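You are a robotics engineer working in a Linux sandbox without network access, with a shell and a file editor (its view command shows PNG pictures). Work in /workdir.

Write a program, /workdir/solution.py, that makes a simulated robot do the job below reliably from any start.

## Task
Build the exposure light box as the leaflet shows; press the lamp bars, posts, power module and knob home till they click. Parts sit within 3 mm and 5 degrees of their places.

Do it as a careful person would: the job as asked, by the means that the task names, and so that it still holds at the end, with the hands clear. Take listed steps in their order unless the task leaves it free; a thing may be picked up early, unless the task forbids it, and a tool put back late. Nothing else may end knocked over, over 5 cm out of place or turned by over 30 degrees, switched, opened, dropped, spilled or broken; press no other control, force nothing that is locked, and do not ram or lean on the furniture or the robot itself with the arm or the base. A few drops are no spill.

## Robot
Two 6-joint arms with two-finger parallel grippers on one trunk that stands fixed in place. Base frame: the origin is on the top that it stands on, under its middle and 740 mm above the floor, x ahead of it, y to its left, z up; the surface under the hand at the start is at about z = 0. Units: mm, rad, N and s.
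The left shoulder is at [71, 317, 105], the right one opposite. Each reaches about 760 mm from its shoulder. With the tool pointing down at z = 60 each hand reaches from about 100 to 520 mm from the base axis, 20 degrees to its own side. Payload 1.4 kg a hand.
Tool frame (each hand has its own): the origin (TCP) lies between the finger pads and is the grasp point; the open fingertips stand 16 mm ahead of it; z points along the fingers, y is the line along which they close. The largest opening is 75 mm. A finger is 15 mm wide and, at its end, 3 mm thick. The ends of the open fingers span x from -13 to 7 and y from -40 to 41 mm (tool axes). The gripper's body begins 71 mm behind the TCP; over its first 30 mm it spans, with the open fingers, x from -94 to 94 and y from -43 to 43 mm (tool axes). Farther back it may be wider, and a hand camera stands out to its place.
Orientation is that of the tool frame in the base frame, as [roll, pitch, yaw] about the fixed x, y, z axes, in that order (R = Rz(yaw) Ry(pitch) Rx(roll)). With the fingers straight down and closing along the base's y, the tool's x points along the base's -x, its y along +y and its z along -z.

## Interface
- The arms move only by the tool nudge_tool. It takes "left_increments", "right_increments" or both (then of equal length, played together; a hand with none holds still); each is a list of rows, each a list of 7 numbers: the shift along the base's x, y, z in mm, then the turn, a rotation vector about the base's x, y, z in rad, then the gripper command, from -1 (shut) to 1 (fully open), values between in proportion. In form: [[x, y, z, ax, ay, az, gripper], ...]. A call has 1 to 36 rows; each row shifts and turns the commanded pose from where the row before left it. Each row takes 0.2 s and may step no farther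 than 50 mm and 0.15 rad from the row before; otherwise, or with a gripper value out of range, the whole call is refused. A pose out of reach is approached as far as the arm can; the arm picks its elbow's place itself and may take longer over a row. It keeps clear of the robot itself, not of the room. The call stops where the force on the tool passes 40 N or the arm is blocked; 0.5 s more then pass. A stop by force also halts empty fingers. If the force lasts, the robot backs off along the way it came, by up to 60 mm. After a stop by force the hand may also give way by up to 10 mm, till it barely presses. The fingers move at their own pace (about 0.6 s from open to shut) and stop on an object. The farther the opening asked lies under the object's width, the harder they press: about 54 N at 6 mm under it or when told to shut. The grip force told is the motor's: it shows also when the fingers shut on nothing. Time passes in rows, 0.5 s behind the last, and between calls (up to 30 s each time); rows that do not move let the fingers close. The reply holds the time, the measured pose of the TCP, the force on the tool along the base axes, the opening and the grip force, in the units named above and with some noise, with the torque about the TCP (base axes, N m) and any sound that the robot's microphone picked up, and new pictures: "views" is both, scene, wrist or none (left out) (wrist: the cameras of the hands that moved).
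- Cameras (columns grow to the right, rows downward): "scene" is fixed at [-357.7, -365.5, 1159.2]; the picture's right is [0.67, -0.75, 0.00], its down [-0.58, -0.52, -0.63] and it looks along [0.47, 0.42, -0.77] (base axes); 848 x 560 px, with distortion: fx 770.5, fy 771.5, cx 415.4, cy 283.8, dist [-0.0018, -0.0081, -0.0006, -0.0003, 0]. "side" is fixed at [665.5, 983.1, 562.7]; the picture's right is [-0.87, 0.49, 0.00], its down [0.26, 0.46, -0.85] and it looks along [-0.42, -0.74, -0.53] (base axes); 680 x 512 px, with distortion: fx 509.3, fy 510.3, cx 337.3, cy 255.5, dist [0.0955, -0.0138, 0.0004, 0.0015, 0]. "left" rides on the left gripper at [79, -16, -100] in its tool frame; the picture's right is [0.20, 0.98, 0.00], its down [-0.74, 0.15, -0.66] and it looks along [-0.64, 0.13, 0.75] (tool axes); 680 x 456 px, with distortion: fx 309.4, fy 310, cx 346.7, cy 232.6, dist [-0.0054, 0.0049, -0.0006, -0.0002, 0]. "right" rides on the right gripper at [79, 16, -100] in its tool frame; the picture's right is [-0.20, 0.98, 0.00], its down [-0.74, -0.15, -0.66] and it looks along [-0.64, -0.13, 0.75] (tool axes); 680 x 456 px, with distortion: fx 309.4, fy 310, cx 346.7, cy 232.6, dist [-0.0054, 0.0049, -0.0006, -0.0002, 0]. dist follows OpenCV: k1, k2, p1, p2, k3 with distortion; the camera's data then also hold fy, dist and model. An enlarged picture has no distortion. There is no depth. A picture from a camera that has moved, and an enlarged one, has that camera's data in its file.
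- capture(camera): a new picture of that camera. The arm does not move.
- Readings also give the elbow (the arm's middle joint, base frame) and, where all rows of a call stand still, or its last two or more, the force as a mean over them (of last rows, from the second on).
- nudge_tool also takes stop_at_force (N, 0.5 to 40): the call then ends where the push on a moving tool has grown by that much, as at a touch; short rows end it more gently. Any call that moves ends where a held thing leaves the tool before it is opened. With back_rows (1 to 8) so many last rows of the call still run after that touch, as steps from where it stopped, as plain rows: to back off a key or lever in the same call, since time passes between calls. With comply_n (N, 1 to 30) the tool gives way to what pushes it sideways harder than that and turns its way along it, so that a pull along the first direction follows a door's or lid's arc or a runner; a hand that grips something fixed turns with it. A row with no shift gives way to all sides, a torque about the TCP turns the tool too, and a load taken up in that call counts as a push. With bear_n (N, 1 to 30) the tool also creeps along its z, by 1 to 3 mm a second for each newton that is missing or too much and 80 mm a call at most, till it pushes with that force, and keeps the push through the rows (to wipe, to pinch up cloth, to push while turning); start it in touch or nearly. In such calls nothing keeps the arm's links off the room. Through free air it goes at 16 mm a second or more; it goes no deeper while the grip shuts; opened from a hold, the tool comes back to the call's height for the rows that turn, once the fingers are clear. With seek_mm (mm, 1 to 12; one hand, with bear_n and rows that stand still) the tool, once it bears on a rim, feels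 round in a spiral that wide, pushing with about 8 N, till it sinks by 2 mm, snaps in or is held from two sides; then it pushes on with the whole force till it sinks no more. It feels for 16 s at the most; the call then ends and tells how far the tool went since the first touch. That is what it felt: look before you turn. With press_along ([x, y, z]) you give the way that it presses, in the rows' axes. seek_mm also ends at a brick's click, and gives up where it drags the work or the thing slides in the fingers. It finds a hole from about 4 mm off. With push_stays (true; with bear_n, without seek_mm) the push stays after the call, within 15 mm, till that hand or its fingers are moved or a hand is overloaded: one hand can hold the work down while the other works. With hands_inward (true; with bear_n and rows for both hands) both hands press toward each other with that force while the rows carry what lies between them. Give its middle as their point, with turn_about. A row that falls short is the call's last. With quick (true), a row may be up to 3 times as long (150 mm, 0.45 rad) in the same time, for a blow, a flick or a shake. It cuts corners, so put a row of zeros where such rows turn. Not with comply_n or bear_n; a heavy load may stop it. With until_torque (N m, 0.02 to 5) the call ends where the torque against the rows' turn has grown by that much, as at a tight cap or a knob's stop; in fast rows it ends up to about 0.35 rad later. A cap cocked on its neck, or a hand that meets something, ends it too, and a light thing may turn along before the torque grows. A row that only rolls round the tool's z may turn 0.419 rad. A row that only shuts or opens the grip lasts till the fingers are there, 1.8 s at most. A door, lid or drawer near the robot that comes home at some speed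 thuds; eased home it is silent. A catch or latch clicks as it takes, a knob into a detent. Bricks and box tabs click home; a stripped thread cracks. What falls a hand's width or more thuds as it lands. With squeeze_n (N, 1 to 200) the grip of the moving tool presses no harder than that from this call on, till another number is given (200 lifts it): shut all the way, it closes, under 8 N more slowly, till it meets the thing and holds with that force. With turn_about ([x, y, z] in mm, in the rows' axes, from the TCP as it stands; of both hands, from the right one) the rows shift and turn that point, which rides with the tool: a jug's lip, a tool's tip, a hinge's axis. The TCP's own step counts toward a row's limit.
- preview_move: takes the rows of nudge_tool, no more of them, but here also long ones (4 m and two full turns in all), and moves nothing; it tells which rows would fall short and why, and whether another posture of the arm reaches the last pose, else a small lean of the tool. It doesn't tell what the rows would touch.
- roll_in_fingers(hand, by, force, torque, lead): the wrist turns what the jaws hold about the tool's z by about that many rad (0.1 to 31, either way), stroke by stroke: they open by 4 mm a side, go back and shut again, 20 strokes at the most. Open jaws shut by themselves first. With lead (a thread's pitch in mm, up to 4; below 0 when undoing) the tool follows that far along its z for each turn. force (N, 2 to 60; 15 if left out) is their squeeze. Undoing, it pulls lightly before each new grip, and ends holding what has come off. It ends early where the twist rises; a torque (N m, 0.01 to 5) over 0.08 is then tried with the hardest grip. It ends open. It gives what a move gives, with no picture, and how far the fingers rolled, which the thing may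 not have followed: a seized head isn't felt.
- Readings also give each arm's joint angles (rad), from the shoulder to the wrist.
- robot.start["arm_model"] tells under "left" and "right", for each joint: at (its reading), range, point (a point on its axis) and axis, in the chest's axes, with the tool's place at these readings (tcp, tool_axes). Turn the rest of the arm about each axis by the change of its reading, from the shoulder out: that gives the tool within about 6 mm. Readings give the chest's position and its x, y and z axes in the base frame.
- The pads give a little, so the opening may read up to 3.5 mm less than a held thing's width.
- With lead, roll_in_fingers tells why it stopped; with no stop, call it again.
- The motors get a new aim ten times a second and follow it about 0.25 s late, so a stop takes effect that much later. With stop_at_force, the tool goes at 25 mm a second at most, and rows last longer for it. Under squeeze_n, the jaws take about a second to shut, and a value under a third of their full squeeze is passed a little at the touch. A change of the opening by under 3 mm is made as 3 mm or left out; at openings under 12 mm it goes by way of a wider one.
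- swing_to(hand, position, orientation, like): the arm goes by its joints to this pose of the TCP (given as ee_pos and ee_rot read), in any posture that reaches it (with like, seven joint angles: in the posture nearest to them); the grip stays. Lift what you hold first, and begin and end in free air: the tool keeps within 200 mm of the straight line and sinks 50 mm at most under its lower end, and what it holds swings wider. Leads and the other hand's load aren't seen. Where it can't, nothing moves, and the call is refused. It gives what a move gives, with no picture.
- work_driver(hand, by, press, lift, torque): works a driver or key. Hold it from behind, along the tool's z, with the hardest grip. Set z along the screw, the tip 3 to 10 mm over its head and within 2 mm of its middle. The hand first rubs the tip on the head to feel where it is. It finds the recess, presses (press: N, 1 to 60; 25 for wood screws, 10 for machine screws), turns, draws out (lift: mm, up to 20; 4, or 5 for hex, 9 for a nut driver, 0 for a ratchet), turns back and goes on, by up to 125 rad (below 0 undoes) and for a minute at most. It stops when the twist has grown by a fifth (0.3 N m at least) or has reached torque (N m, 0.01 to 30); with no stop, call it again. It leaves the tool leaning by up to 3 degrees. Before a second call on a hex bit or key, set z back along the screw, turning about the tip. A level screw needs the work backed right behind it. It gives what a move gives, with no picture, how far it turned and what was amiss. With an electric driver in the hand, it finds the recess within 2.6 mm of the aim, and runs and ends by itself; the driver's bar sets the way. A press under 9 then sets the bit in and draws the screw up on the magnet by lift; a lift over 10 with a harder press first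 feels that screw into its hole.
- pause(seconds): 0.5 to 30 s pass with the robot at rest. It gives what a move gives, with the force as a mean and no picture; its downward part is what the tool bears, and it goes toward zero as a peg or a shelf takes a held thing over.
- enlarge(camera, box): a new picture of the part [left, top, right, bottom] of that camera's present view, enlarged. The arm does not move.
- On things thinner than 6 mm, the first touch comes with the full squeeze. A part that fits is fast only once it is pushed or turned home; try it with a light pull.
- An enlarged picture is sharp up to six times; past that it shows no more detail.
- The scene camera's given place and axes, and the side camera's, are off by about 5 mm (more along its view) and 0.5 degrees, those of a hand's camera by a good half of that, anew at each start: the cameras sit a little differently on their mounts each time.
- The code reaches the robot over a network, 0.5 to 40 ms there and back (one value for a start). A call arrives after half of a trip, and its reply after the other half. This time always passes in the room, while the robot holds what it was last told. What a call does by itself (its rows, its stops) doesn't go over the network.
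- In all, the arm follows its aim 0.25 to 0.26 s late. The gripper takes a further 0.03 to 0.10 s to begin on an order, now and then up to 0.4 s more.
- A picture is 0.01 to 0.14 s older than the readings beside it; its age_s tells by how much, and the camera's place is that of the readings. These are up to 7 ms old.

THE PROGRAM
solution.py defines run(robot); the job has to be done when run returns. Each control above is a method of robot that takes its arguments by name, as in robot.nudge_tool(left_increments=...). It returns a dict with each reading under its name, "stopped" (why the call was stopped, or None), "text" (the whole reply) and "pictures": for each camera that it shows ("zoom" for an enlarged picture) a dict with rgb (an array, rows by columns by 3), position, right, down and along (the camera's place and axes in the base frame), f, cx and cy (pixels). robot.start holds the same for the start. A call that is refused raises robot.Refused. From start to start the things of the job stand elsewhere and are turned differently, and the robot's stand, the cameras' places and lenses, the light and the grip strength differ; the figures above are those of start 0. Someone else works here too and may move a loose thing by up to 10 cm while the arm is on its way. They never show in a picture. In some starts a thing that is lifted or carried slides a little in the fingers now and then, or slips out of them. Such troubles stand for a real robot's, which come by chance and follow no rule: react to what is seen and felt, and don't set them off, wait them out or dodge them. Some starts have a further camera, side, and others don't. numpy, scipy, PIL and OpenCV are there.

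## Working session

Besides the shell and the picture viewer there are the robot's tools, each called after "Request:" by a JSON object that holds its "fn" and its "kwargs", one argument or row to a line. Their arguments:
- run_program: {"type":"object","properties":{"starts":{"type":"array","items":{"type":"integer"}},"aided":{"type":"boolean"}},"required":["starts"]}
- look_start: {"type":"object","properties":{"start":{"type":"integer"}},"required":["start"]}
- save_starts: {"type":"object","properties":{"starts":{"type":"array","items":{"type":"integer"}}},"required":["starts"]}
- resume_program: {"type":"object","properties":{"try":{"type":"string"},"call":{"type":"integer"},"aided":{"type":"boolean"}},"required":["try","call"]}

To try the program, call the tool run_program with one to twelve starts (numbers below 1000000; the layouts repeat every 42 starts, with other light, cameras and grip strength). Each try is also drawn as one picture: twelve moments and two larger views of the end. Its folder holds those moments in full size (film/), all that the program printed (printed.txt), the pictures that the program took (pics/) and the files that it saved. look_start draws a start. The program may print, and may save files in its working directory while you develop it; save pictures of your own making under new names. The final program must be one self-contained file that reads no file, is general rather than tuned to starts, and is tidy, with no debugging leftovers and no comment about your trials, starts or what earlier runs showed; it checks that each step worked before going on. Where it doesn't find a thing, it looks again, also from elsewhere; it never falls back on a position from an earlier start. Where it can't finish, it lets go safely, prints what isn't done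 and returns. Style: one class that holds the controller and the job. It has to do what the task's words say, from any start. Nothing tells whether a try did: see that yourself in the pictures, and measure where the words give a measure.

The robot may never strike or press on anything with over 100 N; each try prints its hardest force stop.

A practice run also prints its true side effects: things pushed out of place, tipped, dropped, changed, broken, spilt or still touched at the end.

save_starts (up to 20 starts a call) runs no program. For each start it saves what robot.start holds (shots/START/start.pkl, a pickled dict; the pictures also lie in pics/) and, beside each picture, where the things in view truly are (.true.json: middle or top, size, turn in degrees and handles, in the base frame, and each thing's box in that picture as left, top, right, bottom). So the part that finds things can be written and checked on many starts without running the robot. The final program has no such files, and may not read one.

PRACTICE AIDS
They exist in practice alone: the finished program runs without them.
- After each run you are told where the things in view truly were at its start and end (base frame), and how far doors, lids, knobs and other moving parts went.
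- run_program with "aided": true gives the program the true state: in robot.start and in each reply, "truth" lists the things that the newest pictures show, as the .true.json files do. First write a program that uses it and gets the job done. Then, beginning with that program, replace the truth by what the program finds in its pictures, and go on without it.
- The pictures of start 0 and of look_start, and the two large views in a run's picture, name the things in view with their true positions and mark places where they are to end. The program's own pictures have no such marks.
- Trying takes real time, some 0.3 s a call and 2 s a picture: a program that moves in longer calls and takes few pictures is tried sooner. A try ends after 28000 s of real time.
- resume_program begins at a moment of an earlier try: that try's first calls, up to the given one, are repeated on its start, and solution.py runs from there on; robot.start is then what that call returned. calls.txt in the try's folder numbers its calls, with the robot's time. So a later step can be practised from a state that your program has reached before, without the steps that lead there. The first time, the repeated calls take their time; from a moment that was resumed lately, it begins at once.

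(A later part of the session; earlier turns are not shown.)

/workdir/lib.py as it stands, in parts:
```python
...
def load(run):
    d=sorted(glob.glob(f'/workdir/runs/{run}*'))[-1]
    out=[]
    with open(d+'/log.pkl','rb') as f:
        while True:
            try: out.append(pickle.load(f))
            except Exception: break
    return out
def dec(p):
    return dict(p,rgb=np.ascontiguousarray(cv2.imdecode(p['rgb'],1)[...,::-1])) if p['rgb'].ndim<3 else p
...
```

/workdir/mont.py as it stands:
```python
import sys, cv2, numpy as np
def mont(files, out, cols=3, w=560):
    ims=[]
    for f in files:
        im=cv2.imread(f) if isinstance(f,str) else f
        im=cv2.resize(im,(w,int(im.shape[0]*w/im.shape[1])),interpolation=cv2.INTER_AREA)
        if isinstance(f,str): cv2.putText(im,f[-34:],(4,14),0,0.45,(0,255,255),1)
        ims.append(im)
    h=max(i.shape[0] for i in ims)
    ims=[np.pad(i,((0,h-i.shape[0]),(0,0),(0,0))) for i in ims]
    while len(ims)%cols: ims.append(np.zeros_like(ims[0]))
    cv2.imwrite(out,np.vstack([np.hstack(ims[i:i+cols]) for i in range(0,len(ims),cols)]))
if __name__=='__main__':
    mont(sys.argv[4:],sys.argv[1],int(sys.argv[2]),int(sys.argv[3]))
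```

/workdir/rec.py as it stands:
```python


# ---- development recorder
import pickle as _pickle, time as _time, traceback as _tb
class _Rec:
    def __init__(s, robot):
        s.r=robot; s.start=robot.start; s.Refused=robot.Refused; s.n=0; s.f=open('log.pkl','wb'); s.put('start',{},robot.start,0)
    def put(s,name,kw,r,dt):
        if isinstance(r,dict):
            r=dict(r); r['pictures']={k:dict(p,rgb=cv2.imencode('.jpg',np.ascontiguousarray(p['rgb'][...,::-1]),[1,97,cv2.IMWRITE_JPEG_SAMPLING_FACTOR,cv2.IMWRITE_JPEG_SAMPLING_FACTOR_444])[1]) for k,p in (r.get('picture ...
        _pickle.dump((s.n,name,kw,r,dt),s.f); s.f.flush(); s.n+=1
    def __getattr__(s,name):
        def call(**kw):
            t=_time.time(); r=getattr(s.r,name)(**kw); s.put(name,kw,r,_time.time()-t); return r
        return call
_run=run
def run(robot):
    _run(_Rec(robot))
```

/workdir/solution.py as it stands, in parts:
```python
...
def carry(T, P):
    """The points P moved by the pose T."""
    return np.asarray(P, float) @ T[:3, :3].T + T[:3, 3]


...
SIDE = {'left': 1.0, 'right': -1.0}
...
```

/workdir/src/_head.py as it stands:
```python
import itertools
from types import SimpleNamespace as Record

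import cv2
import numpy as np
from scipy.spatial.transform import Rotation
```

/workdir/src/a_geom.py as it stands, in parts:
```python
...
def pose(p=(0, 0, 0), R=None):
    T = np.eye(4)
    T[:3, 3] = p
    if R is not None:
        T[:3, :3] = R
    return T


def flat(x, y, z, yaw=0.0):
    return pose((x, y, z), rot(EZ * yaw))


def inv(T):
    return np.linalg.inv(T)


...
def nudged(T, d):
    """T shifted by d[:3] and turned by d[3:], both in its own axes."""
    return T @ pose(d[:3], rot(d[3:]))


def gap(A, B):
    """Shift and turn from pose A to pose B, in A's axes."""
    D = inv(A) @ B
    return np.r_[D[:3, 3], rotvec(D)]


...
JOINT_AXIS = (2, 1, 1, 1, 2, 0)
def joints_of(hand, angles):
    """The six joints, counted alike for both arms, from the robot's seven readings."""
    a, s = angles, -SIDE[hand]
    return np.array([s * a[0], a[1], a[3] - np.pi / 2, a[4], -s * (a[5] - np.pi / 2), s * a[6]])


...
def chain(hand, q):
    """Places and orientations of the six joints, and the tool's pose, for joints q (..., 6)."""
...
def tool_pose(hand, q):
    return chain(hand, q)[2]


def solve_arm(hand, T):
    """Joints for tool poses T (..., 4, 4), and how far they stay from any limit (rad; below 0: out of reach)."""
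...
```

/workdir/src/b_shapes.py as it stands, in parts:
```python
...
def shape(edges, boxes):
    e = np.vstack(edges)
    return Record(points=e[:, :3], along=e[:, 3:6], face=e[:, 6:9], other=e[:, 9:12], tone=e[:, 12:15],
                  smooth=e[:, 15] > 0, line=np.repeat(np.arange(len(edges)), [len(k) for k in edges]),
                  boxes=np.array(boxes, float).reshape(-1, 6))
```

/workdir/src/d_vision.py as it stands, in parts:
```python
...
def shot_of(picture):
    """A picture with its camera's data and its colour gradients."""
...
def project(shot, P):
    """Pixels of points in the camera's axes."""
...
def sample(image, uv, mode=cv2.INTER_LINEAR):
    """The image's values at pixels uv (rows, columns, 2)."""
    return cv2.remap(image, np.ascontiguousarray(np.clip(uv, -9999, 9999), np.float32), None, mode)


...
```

View /workdir/m1.png

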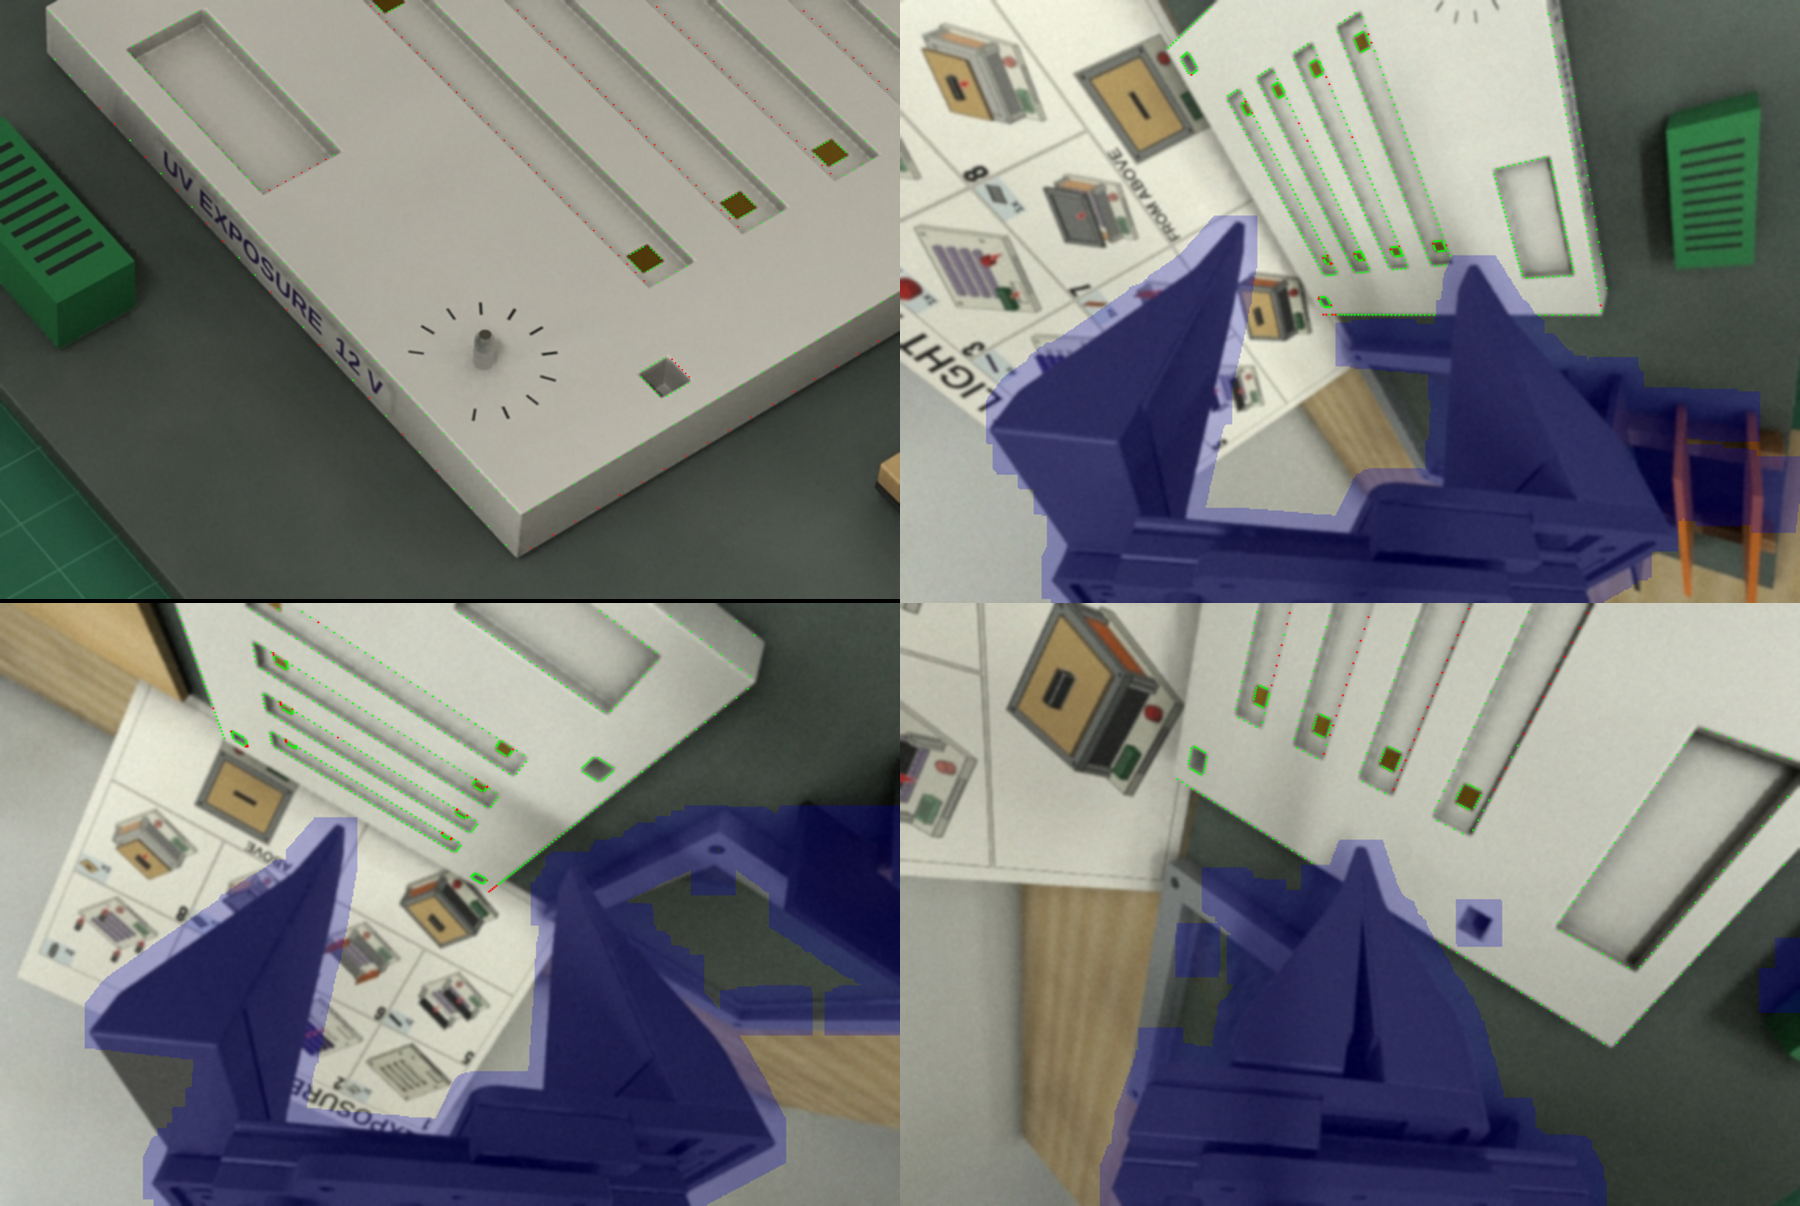

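```bash
cd /workdir; cat > t2.py <<'EOF'
from lib import *
from scipy.optimize import least_squares
L=load('004')
a=shot_of(dec(L[-3][3]['pictures']['left'])); z=shot_of(dec(L[-2][3]['pictures']['zoom']))
for a,z in ((a,z),(shot_of(dec(L[0][3]['pictures']['scene'])),shot_of(dec(L[3][3]['pictures']['zoom']))),(shot_of(dec(L[0][3]['pictures']['side'])),shot_of(dec(L[5][3]['pictures']['zoom'])))):
    g=np.stack(np.meshgrid(np.arange(z.size[0]),np.arange(z.size[1])),-1); ray=np.dstack([(g-z.centre)/z.focal,np.ones(g.shape[:2])])*100
    w=sample(a.image,project(a,ray)); M=cv2.findTransformECC(cv2.GaussianBlur(z.image.mean(2),(0,0),2),w.mean(2),np.eye(2,3,dtype=np.float32),cv2.MOTION_AFFINE)[1]; print((M[:,:2]-np.eye(2)).ravel()*1000,M[:,2])
obs=pickle.load(open('obs0.pkl','rb'))
h='left'
Q=np.array([solve_arm(h,o[1])[0] for o in obs]); Qr=np.array([joints_of(h,o[0]) for o in obs]); print('q diff',(Q-Qr).mean(0)*1000,(Q-Qr).std(0)*1000)
Ms=np.array([inv(o[1])@o[2] for o in obs]); M=Ms[0]; g=np.array([gap(M,m) for m in Ms]); print('mount scatter',g.std(0)*[1,1,1,1000,1000,1000]); M=nudged(M,g.mean(0)); print(M.round(4).tolist())
print(g*[1,1,1,1000,1000,1000])
C=np.array([o[3] for o in obs])
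def grav(q):
    P,R,T=chain(h,q); ax=np.stack([R[:,j,:,JOINT_AXIS[j]] for j in range(6)],1)
    ms=[(1,(P[:,1]+P[:,2])/2,1.4),(2,(P[:,2]+P[:,3])/2,1.0),(3,(P[:,3]+P[:,4])/2,.46),(4,P[:,4]+T[:,:3,2]*15,.36),(5,P[:,4]+T[:,:3,2]*85+T[:,:3,0]*10,.75)]
    tau=np.zeros((len(q),6))
    for k,c,m in ms:
        for j in range(k+1): tau[:,j]+=(np.cross(c-P[:,j],[0,0,-9.81*m/1000])*ax[:,j]).sum(1)
    return tau
tau=grav(Q); print(tau.min(0),tau.max(0))
dirn=np.sign(np.diff(Q,axis=0,prepend=Q[:1]))
K0=flat(480.7,195.2,0,np.radians(-102.6))
def run(name,sig,Q):
    sig=np.array(sig,float)
    def res(u,full=False):
        x=u*sig
        K=nudged(K0,x[:6]); T=tool_pose(h,Q+x[6:12]+x[18:24]*tau+x[24:30]*dirn+x[30:36]*np.tanh(tau/.05)); 
        r=np.array([gap(t,K@c@inv(pose(x[12:15])@nudged(M,np.r_[0,0,0,x[15:18]]))) for t,c in zip(T,C)])
        if full: return r
        return np.r_[(r/[.3,.3,.3,.002,.002,.002]).ravel(),u]
    s=least_squares(res,np.zeros(len(sig))); r=res(s.x,True); x=s.x*sig
    print(name,'rms',r.std(0)*[1,1,1,57.3,57.3,57.3]); print('  K',x[:3],np.degrees(x[3:6]),nudged(K0,x[:6])[:3,3],'off',np.degrees(x[6:12]),'cam',x[12:15],np.degrees(x[15:18]),'\n  comp',np.degrees(x[18:24]),'dir',np.degrees(x[24:30]),'play',np.degrees(x[30:36]))
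    return r
k=[30,30,.01,1e-5,1e-5,.02];o=[.03]*6;c=[3]*3+[.006]*3;n=[1e-6]*6
for QQ in (Q,Qr,np.array([solve_arm(h,o[2]@inv(M))[0] for o in obs])):
  run('offsets',k+o+c+n+n+n,QQ)
  run('comp',k+o+c+[.01]*6+n+n,QQ)
  r=run('comp+dir+play',k+o+c+[.01]*6+[.01]*6+[.01]*6,QQ)
EOF
python3 t2.py
```

```text
[ 1.11 -0.43  0.03  1.5 ] [-0.22  0.23]
[-0.21 -0.98  0.59  1.58] [ 0.51 -0.11]
[-0.37  1.05  0.52  2.  ] [ 0.18 -0.39]
q diff [-0.03  0.3  -0.46  0.64  0.16 -0.29] [0.73 1.04 1.39 1.24 1.15 0.98]
mount scatter [0.15 0.15 0.13 0.5  0.74 0.56]
[[0.2029, -0.7388, -0.6427, 78.4477], [0.9792, 0.153, 0.1333, -16.0593], [-0.0002, -0.6564, 0.7544, -99.7798], [0.0, 0.0, 0.0, 1.0]]
[[-0.    0.    0.    0.    0.   -0.  ]
 [-0.02  0.01  0.23 -0.02  0.82 -0.53]
 [ 0.07  0.05  0.11 -1.39 -0.22 -0.94]
 [-0.38 -0.09  0.24 -0.13  1.22 -1.32]
 [-0.12  0.03  0.28  0.1   0.61 -0.19]
 [-0.3  -0.01  0.06 -0.27  1.32  0.1 ]
 [-0.34 -0.12 -0.08 -0.44  1.53 -0.04]
 [-0.09  0.29  0.25  0.67  0.26 -0.56]
 [-0.26  0.18  0.06 -0.25 -0.43 -0.44]
 [-0.37 -0.08  0.35 -0.37  1.04 -0.88]
 [-0.36  0.01  0.11 -0.07  1.02 -0.19]
 [-0.28 -0.05  0.21 -0.34  1.97 -0.21]
 [-0.06 -0.22 -0.08 -0.66 -0.23  0.02]
 [-0.1  -0.25 -0.01 -0.23  0.51 -0.22]
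 [-0.05 -0.16  0.22 -1.01  0.91  0.03]
 [-0.33 -0.13 -0.12 -0.82 -0.06  0.19]
 [-0.22  0.16  0.06  0.61  0.1  -1.2 ]
 [-0.57 -0.07  0.05 -0.02  2.59  0.76]
 [-0.17  0.01  0.09 -0.97  1.33 -0.23]
 [-0.    0.14  0.06 -0.69  0.83  0.46]
 [-0.19  0.04  0.24  0.22 -0.47 -0.88]
 [-0.05 -0.07  0.29 -0.13  0.34 -0.78]
 [-0.14 -0.14  0.1  -0.72  0.08 -1.01]
 [-0.35 -0.38  0.02 -1.03  0.88  1.05]
 [-0.05  0.22 -0.04  0.36  0.56 -0.39]
 [-0.23 -0.26 -0.04 -0.36  1.3  -0.57]]
[ 0.    5.2   5.14  0.08 -0.45 -0.04] [ 0.   10.5   5.85  0.83  0.41  0.05]
offsets rms [0.64 0.52 0.4  0.11 0.19 0.16]
  K [-8.13 15.    0.  ] [-0.   -0.   -0.17] [497.11 199.86   0.  ] off [ 0.16 -0.23  0.86 -2.02  0.48  0.56] cam [-2.63  0.96  1.14] [0.21 0.02 0.02] 
  comp [-0.  0.  0.  0. -0.  0.] dir [-0.  0. -0. -0.  0. -0.] play [-0. -0.  0.  0. -0.  0.]
comp rms [0.61 0.48 0.38 0.1  0.18 0.15]
  K [-8.08 15.11  0.  ] [-0.   -0.   -0.16] [497.21 199.79   0.  ] off [ 0.15 -0.5   0.15 -2.    0.5   0.53] cam [-2.73  0.98  1.67] [0.2  0.01 0.02] 
  comp [-0.    0.03  0.12  0.19 -0.06  0.67] dir [-0. -0. -0. -0.  0. -0.] play [-0.  0. -0. -0.  0.  0.]
comp+dir+play rms [0.52 0.39 0.37 0.11 0.17 0.12]
  K [-8.21 15.89  0.  ] [-0.   -0.   -0.17] [498.   199.75   0.  ] off [ 0.16 -0.13 -0.14 -1.15  0.5   0.56] cam [-2.71  0.91  1.24] [0.19 0.   0.01] 
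  comp [ 0.    0.01  0.14  0.26 -0.13  0.  ] dir [-0.08 -0.02 -0.03 -0.01 -0.01 -0.06] play [ 0.   -0.01 -0.02 -0.91  0.03  0.03]
offsets rms [0.68 0.59 0.46 0.11 0.18 0.17]
  K [-8.25 15.01  0.  ] [-0.   -0.   -0.19] [497.15 199.98   0.  ] off [ 0.2  -0.19  0.82 -1.99  0.45  0.59] cam [-2.54  0.89  1.09] [0.22 0.02 0.04] 
  comp [-0.  0.  0.  0.  0. -0.] dir [-0.  0. -0. -0.  0. -0.] play [-0.  0.  0.  0. -0.  0.]
comp rms [0.66 0.56 0.45 0.11 0.18 0.16]
  K [-8.16 14.79  0.  ] [-0.   -0.   -0.18] [496.92 199.94   0.  ] off [ 0.19 -0.53  0.65 -2.01  0.47  0.57] cam [-2.62  0.9   1.47] [0.21 0.02 0.04] 
  comp [-0.    0.03  0.04  0.19  0.01  0.64] dir [-0. -0. -0. -0.  0. -0.] play [ 0. -0.  0. -0.  0.  0.]
comp+dir+play rms [0.59 0.47 0.45 0.11 0.17 0.13]
  K [-8.28 15.65  0.  ] [-0.   -0.   -0.18] [497.78 199.87   0.  ] off [ 0.2  -0.15  0.27 -0.77  0.48  0.58] cam [-2.59  0.82  1.07] [0.21 0.   0.02] 
  comp [-0.    0.01  0.06  0.25 -0.01 -0.01] dir [-0.08 -0.01 -0.01 -0.   -0.   -0.06] play [ 0.   -0.02  0.03 -1.29  0.02  0.02]
offsets rms [0.68 0.55 0.41 0.11 0.18 0.16]
  K [-8.14 15.05  0.  ] [-0.   -0.   -0.17] [497.17 199.86   0.  ] off [ 0.16 -0.22  0.83 -2.02  0.47  0.56] cam [-2.59  0.96  1.16] [0.22 0.03 0.03] 
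  comp [ 0.  0.  0.  0. -0.  0.] dir [-0.  0. -0. -0.  0. -0.] play [-0.  0. -0. -0. -0.  0.]
comp rms [0.64 0.51 0.4  0.1  0.17 0.15]
  K [-8.08 15.09  0.  ] [-0.   -0.   -0.16] [497.19 199.79   0.  ] off [ 0.15 -0.51  0.21 -2.    0.49  0.54] cam [-2.69  0.98  1.68] [0.21 0.02 0.02] 
  comp [-0.    0.03  0.11  0.19 -0.03  0.64] dir [-0. -0. -0. -0.  0. -0.] play [-0.  0.  0.  0.  0.  0.]
comp+dir+play rms [0.55 0.4  0.39 0.1  0.16 0.11]
  K [-8.22 15.95  0.  ] [-0.   -0.   -0.17] [498.06 199.74   0.  ] off [ 0.17 -0.11 -0.12 -1.17  0.5   0.56] cam [-2.67  0.9   1.22] [0.2  0.01 0.01] 
  comp [ 0.    0.01  0.13  0.26 -0.1  -0.01] dir [-0.09 -0.03 -0.03 -0.01 -0.02 -0.07] play [ 0.   -0.01 -0.01 -0.9   0.02  0.01]
```

```bash
cd /workdir
cat > e2.py <<'EOF'
def run(robot):
    st=robot.start; seen={}
    def zoom(cam,c,r):
        s=shot_of(st['pictures'][cam]); P=carry(inv(s.pose),c); u,v=project(s,P); w=max(r*s.focal[0]/P[2],s.size[0]/12); hh=w*s.size[1]/s.size[0]
        if not(0<u<s.size[0] and 0<v<s.size[1]) or P[2]>1500: return
        u=np.clip(u,w,s.size[0]-w); v=np.clip(v,hh,s.size[1]-hh)
        robot.enlarge(camera=cam,box=[int(u-w),int(v-hh),int(u+w),int(v+hh)])
    for cam in ('scene','side'):
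        for t in st['truth']:
            if t['name'] in ('short wall','long wall') and seen.get((cam,t['name'])): continue
            seen[cam,t['name']]=1
            zoom(cam,t['centre'],max(t['size'])*0.75)
        for h in SIDE:
            zoom(cam,np.array(st[h+'_ee_pos'])+[20,0,70],180)
            zoom(cam,np.array(st[h+'_ee_pos'])+[10,0,25],60)
EOF
cat src/_head.py src/[a-d]*.py e2.py rec.py > solution.py
```

```text
(no output)
```

Request:
{"fn": "run_program", "kwargs": {
  "starts": [2,12,14,16,28],
  "aided": true
}}

```text
start 2: the program ran to its end; ended at 2 s after 36 calls; force stops 0; side effects: none; picture: runs/005_start2/film.png
truly, at the start (base frame, mm): short wall middle [225.0, 90.0, 41.0], turned -83.0 degrees; short wall middle [259.0, 94.0, 41.0], turned -83.0 degrees; long wall middle [293.0, 99.0, 41.0], turned -83.0 degrees; long wall middle [326.0, 103.0, 41.0], turned -83.0 degrees; glass top middle [443.0, 118.0, 17.0], turned -83.0 degrees; pressure lid middle [530.0, -420.0, 28.0], turned -83.0 degrees; lamp bar middle [520.0, -641.0, 8.0], turned 21.0 degrees; lamp bar middle [265.0, -471.0, 16.0], turned 16.0 degrees; lamp bar middle [384.0, -434.0, 17.0], turned -83.0 degrees; lamp bar middle [427.0, -428.0, 17.0], turned -83.0 degrees; corner post middle [347.0, -585.0, 52.0], turned -83.0 degrees; corner post middle [402.0, -578.0, 52.0], turned -83.0 degrees; corner post middle [456.0, -571.0, 52.0], turned -83.0 degrees; corner post middle [511.0, -564.0, 52.0], turned -83.0 degrees; power module middle [69.0, -103.0, 12.0], turned 38.0 degrees; timer knob middle [175.0, 13.0, 10.0], turned -153.0 degrees
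truly, at the end (base frame, mm): short wall middle [225.0, 90.0, 41.0], turned -83.0 degrees; short wall middle [259.0, 94.0, 41.0], turned -83.0 degrees; long wall middle [293.0, 99.0, 41.0], turned -83.0 degrees; long wall middle [326.0, 103.0, 41.0], turned -83.0 degrees; glass top middle [443.0, 118.0, 17.0], turned -83.0 degrees; pressure lid middle [530.0, -420.0, 28.0], turned -83.0 degrees; lamp bar middle [520.0, -641.0, 8.0], turned 21.0 degrees; lamp bar middle [265.0, -471.0, 16.0], turned 16.0 degrees; lamp bar middle [384.0, -434.0, 17.0], turned -83.0 degrees; lamp bar middle [427.0, -428.0, 17.0], turned -83.0 degrees; corner post middle [347.0, -585.0, 52.0], turned -83.0 degrees; corner post middle [402.0, -578.0, 52.0], turned -83.0 degrees; corner post middle [456.0, -571.0, 52.0], turned -83.0 degrees; corner post middle [511.0, -564.0, 52.0], turned -83.0 degrees; power module middle [69.0, -103.0, 12.0], turned 38.0 degrees; timer knob middle [175.0, 13.0, 10.0], turned -153.0 degrees

start 12: the program ran to its end; ended at 3 s after 36 calls; force stops 0; side effects: none; picture: runs/005_start12/film.png
truly, at the start (base frame, mm): short wall middle [357.0, 598.0, 41.0], turned -104.0 degrees; short wall middle [390.0, 590.0, 41.0], turned -104.0 degrees; long wall middle [423.0, 581.0, 41.0], turned -104.0 degrees; long wall middle [456.0, 573.0, 41.0], turned -104.0 degrees; glass top middle [570.0, 544.0, 17.0], turned -104.0 degrees; pressure lid middle [452.0, 12.0, 28.0], turned -104.0 degrees; lamp bar middle [233.0, -228.0, 8.0], turned -53.0 degrees; lamp bar middle [193.0, -23.0, 17.0], turned -9.0 degrees; lamp bar middle [311.0, 53.0, 17.0], turned -104.0 degrees; lamp bar middle [448.0, -185.0, 16.0], turned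 -67.0 degrees; corner post middle [221.0, -74.0, 52.0], turned -104.0 degrees; corner post middle [274.0, -88.0, 52.0], turned -104.0 degrees; corner post middle [328.0, -101.0, 52.0], turned -104.0 degrees; corner post middle [381.0, -115.0, 52.0], turned -104.0 degrees; power module middle [208.0, 522.0, 12.0], turned -174.0 degrees; timer knob middle [144.0, 105.0, 10.0], turned -149.0 degrees
truly, at the end (base frame, mm): short wall middle [357.0, 598.0, 41.0], turned -104.0 degrees; short wall middle [390.0, 590.0, 41.0], turned -104.0 degrees; long wall middle [423.0, 581.0, 41.0], turned -104.0 degrees; long wall middle [456.0, 573.0, 41.0], turned -104.0 degrees; glass top middle [570.0, 544.0, 17.0], turned -104.0 degrees; pressure lid middle [452.0, 12.0, 28.0], turned -104.0 degrees; lamp bar middle [233.0, -228.0, 8.0], turned -53.0 degrees; lamp bar middle [193.0, -23.0, 17.0], turned -9.0 degrees; lamp bar middle [311.0, 53.0, 17.0], turned -104.0 degrees; lamp bar middle [448.0, -185.0, 16.0], turned -67.0 degrees; corner post middle [221.0, -74.0, 52.0], turned -104.0 degrees; corner post middle [274.0, -88.0, 52.0], turned -104.0 degrees; corner post middle [328.0, -101.0, 52.0], turned -104.0 degrees; corner post middle [381.0, -115.0, 52.0], turned -104.0 degrees; power module middle [208.0, 522.0, 12.0], turned -174.0 degrees; timer knob middle [144.0, 105.0, 10.0], turned -149.0 degrees

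start 14: the program ran to its end; ended at 0 s after 0 calls; force stops 0; side effects: none; picture: runs/005_start14/film.png
truly, at the start (base frame, mm): short wall middle [260.0, 455.0, 41.0], turned -93.0 degrees; short wall middle [294.0, 453.0, 41.0], turned -93.0 degrees; long wall middle [328.0, 451.0, 41.0], turned -93.0 degrees; long wall middle [362.0, 449.0, 41.0], turned -93.0 degrees; glass top middle [480.0, 442.0, 17.0], turned -93.0 degrees; pressure lid middle [464.0, -103.0, 28.0], turned -93.0 degrees; lamp bar middle [297.0, -368.0, 8.0], turned 133.0 degrees; lamp bar middle [273.0, -86.0, 17.0], turned -93.0 degrees; lamp bar middle [317.0, -89.0, 17.0], turned -93.0 degrees; lamp bar middle [119.0, -79.0, 8.0], turned -62.0 degrees; corner post middle [253.0, -230.0, 52.0], turned -93.0 degrees; corner post middle [308.0, -234.0, 52.0], turned -93.0 degrees; corner post middle [363.0, -237.0, 52.0], turned -93.0 degrees; corner post middle [418.0, -240.0, 52.0], turned -93.0 degrees; power module middle [263.0, 220.0, 21.0], turned -93.0 degrees; timer knob middle [196.0, 21.0, 15.0], turned 100.0 degrees
truly, at the end (base frame, mm): short wall middle [260.0, 455.0, 41.0], turned -93.0 degrees; short wall middle [294.0, 453.0, 41.0], turned -93.0 degrees; long wall middle [328.0, 451.0, 41.0], turned -93.0 degrees; long wall middle [362.0, 449.0, 41.0], turned -93.0 degrees; glass top middle [480.0, 442.0, 17.0], turned -93.0 degrees; pressure lid middle [464.0, -103.0, 28.0], turned -93.0 degrees; lamp bar middle [297.0, -368.0, 8.0], turned 133.0 degrees; lamp bar middle [273.0, -86.0, 17.0], turned -93.0 degrees; lamp bar middle [317.0, -89.0, 17.0], turned -93.0 degrees; lamp bar middle [119.0, -79.0, 8.0], turned -62.0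 degrees; corner post middle [253.0, -230.0, 52.0], turned -93.0 degrees; corner post middle [308.0, -234.0, 52.0], turned -93.0 degrees; corner post middle [363.0, -237.0, 52.0], turned -93.0 degrees; corner post middle [418.0, -240.0, 52.0], turned -93.0 degrees; power module middle [263.0, 220.0, 21.0], turned -93.0 degrees; timer knob middle [196.0, 21.0, 15.0], turned 100.0 degrees

start 16: the program ran to its end; ended at 2 s after 35 calls; force stops 0; side effects: none; picture: runs/005_start16/film.png
truly, at the start (base frame, mm): short wall middle [216.0, 541.0, 41.0], turned -92.0 degrees; short wall middle [250.0, 540.0, 41.0], turned -92.0 degrees; long wall middle [284.0, 540.0, 41.0], turned -92.0 degrees; long wall middle [318.0, 539.0, 41.0], turned -92.0 degrees; glass top middle [436.0, 536.0, 17.0], turned -92.0 degrees; pressure lid middle [438.0, -10.0, 28.0], turned -92.0 degrees; lamp bar middle [377.0, -241.0, 13.0], turned -56.0 degrees; lamp bar middle [97.0, -26.0, 8.0], turned 81.0 degrees; lamp bar middle [246.0, -39.0, 17.0], turned 47.0 degrees; lamp bar middle [336.0, -2.0, 17.0], turned -92.0 degrees; corner post middle [232.0, -144.0, 52.0], turned -92.0 degrees; corner post middle [287.0, -146.0, 52.0], turned -92.0 degrees; corner post middle [342.0, -147.0, 52.0], turned -92.0 degrees; corner post middle [397.0, -149.0, 52.0], turned -92.0 degrees; power module middle [227.0, 306.0, 21.0], turned -92.0 degrees; timer knob middle [223.0, 181.0, 19.0], turned -92.0 degrees
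truly, at the end (base frame, mm): short wall middle [216.0, 541.0, 41.0], turned -92.0 degrees; short wall middle [250.0, 540.0, 41.0], turned -92.0 degrees; long wall middle [284.0, 540.0, 41.0], turned -92.0 degrees; long wall middle [318.0, 539.0, 41.0], turned -92.0 degrees; glass top middle [436.0, 536.0, 17.0], turned -92.0 degrees; pressure lid middle [438.0, -10.0, 28.0], turned -92.0 degrees; lamp bar middle [377.0, -241.0, 13.0], turned -56.0 degrees; lamp bar middle [97.0, -26.0, 8.0], turned 81.0 degrees; lamp bar middle [246.0, -39.0, 17.0], turned 47.0 degrees; lamp bar middle [336.0, -2.0, 17.0], turned -92.0 degrees; corner post middle [232.0, -144.0, 52.0], turned -92.0 degrees; corner post middle [287.0, -146.0, 52.0], turned -92.0 degrees; corner post middle [342.0, -147.0, 52.0], turned -92.0 degrees; corner post middle [397.0, -149.0, 52.0], turned -92.0 degrees; power module middle [227.0, 306.0, 21.0], turned -92.0 degrees; timer knob middle [223.0, 181.0, 19.0], turned -92.0 degrees

start 28: the program ran to its end; ended at 1 s after 16 calls; force stops 0; side effects: none; picture: runs/005_start28/film.png
truly, at the start (base frame, mm): short wall middle [252.0, 664.0, 41.0], turned -94.0 degrees; short wall middle [286.0, 662.0, 41.0], turned -94.0 degrees; long wall middle [320.0, 660.0, 41.0], turned -94.0 degrees; long wall middle [354.0, 657.0, 41.0], turned -94.0 degrees; glass top middle [472.0, 650.0, 17.0], turned -94.0 degrees; pressure lid middle [456.0, 105.0, 28.0], turned -94.0 degrees; lamp bar middle [354.0, -111.0, 14.0], turned -48.0 degrees; lamp bar middle [208.0, -88.0, 8.0], turned 6.0 degrees; lamp bar middle [91.0, 130.0, 8.0], turned 64.0 degrees; lamp bar middle [353.0, 116.0, 17.0], turned -94.0 degrees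; corner post middle [245.0, -22.0, 52.0], turned -94.0 degrees; corner post middle [300.0, -26.0, 52.0], turned -94.0 degrees; corner post middle [355.0, -29.0, 52.0], turned -94.0 degrees; corner post middle [410.0, -32.0, 52.0], turned -94.0 degrees; power module middle [119.0, 583.0, 12.0], turned 166.0 degrees; timer knob middle [171.0, 160.0, 10.0], turned -99.0 degrees
truly, at the end (base frame, mm): short wall middle [252.0, 664.0, 41.0], turned -94.0 degrees; short wall middle [286.0, 662.0, 41.0], turned -94.0 degrees; long wall middle [320.0, 660.0, 41.0], turned -94.0 degrees; long wall middle [354.0, 657.0, 41.0], turned -94.0 degrees; glass top middle [472.0, 650.0, 17.0], turned -94.0 degrees; pressure lid middle [456.0, 105.0, 28.0], turned -94.0 degrees; lamp bar middle [354.0, -111.0, 14.0], turned -48.0 degrees; lamp bar middle [208.0, -88.0, 8.0], turned 6.0 degrees; lamp bar middle [91.0, 130.0, 8.0], turned 64.0 degrees; lamp bar middle [353.0, 116.0, 17.0], turned -94.0 degrees; corner post middle [245.0, -22.0, 52.0], turned -94.0 degrees; corner post middle [300.0, -26.0, 52.0], turned -94.0 degrees; corner post middle [355.0, -29.0, 52.0], turned -94.0 degrees; corner post middle [410.0, -32.0, 52.0], turned -94.0 degrees; power module middle [119.0, 583.0, 12.0], turned 166.0 degrees; timer knob middle [171.0, 160.0, 10.0], turned -99.0 degrees
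```

```bash
cd /workdir; ls runs
```

```text
001_start0
004_start0
005_start12
005_start14
005_start16
005_start2
005_start28
```

```bash
cd /workdir; python3 mont.py m1.png 4 480 runs/005_start2/pics/0{05,13,14,15,17,18,27,33,34,35}_zoom.png runs/005_start16/pics/0{26,27,31,34,35}_zoom.png runs/005_start12/pics/0{22,27,33,34,35}_zoom.png
```

```text
(no output)
```

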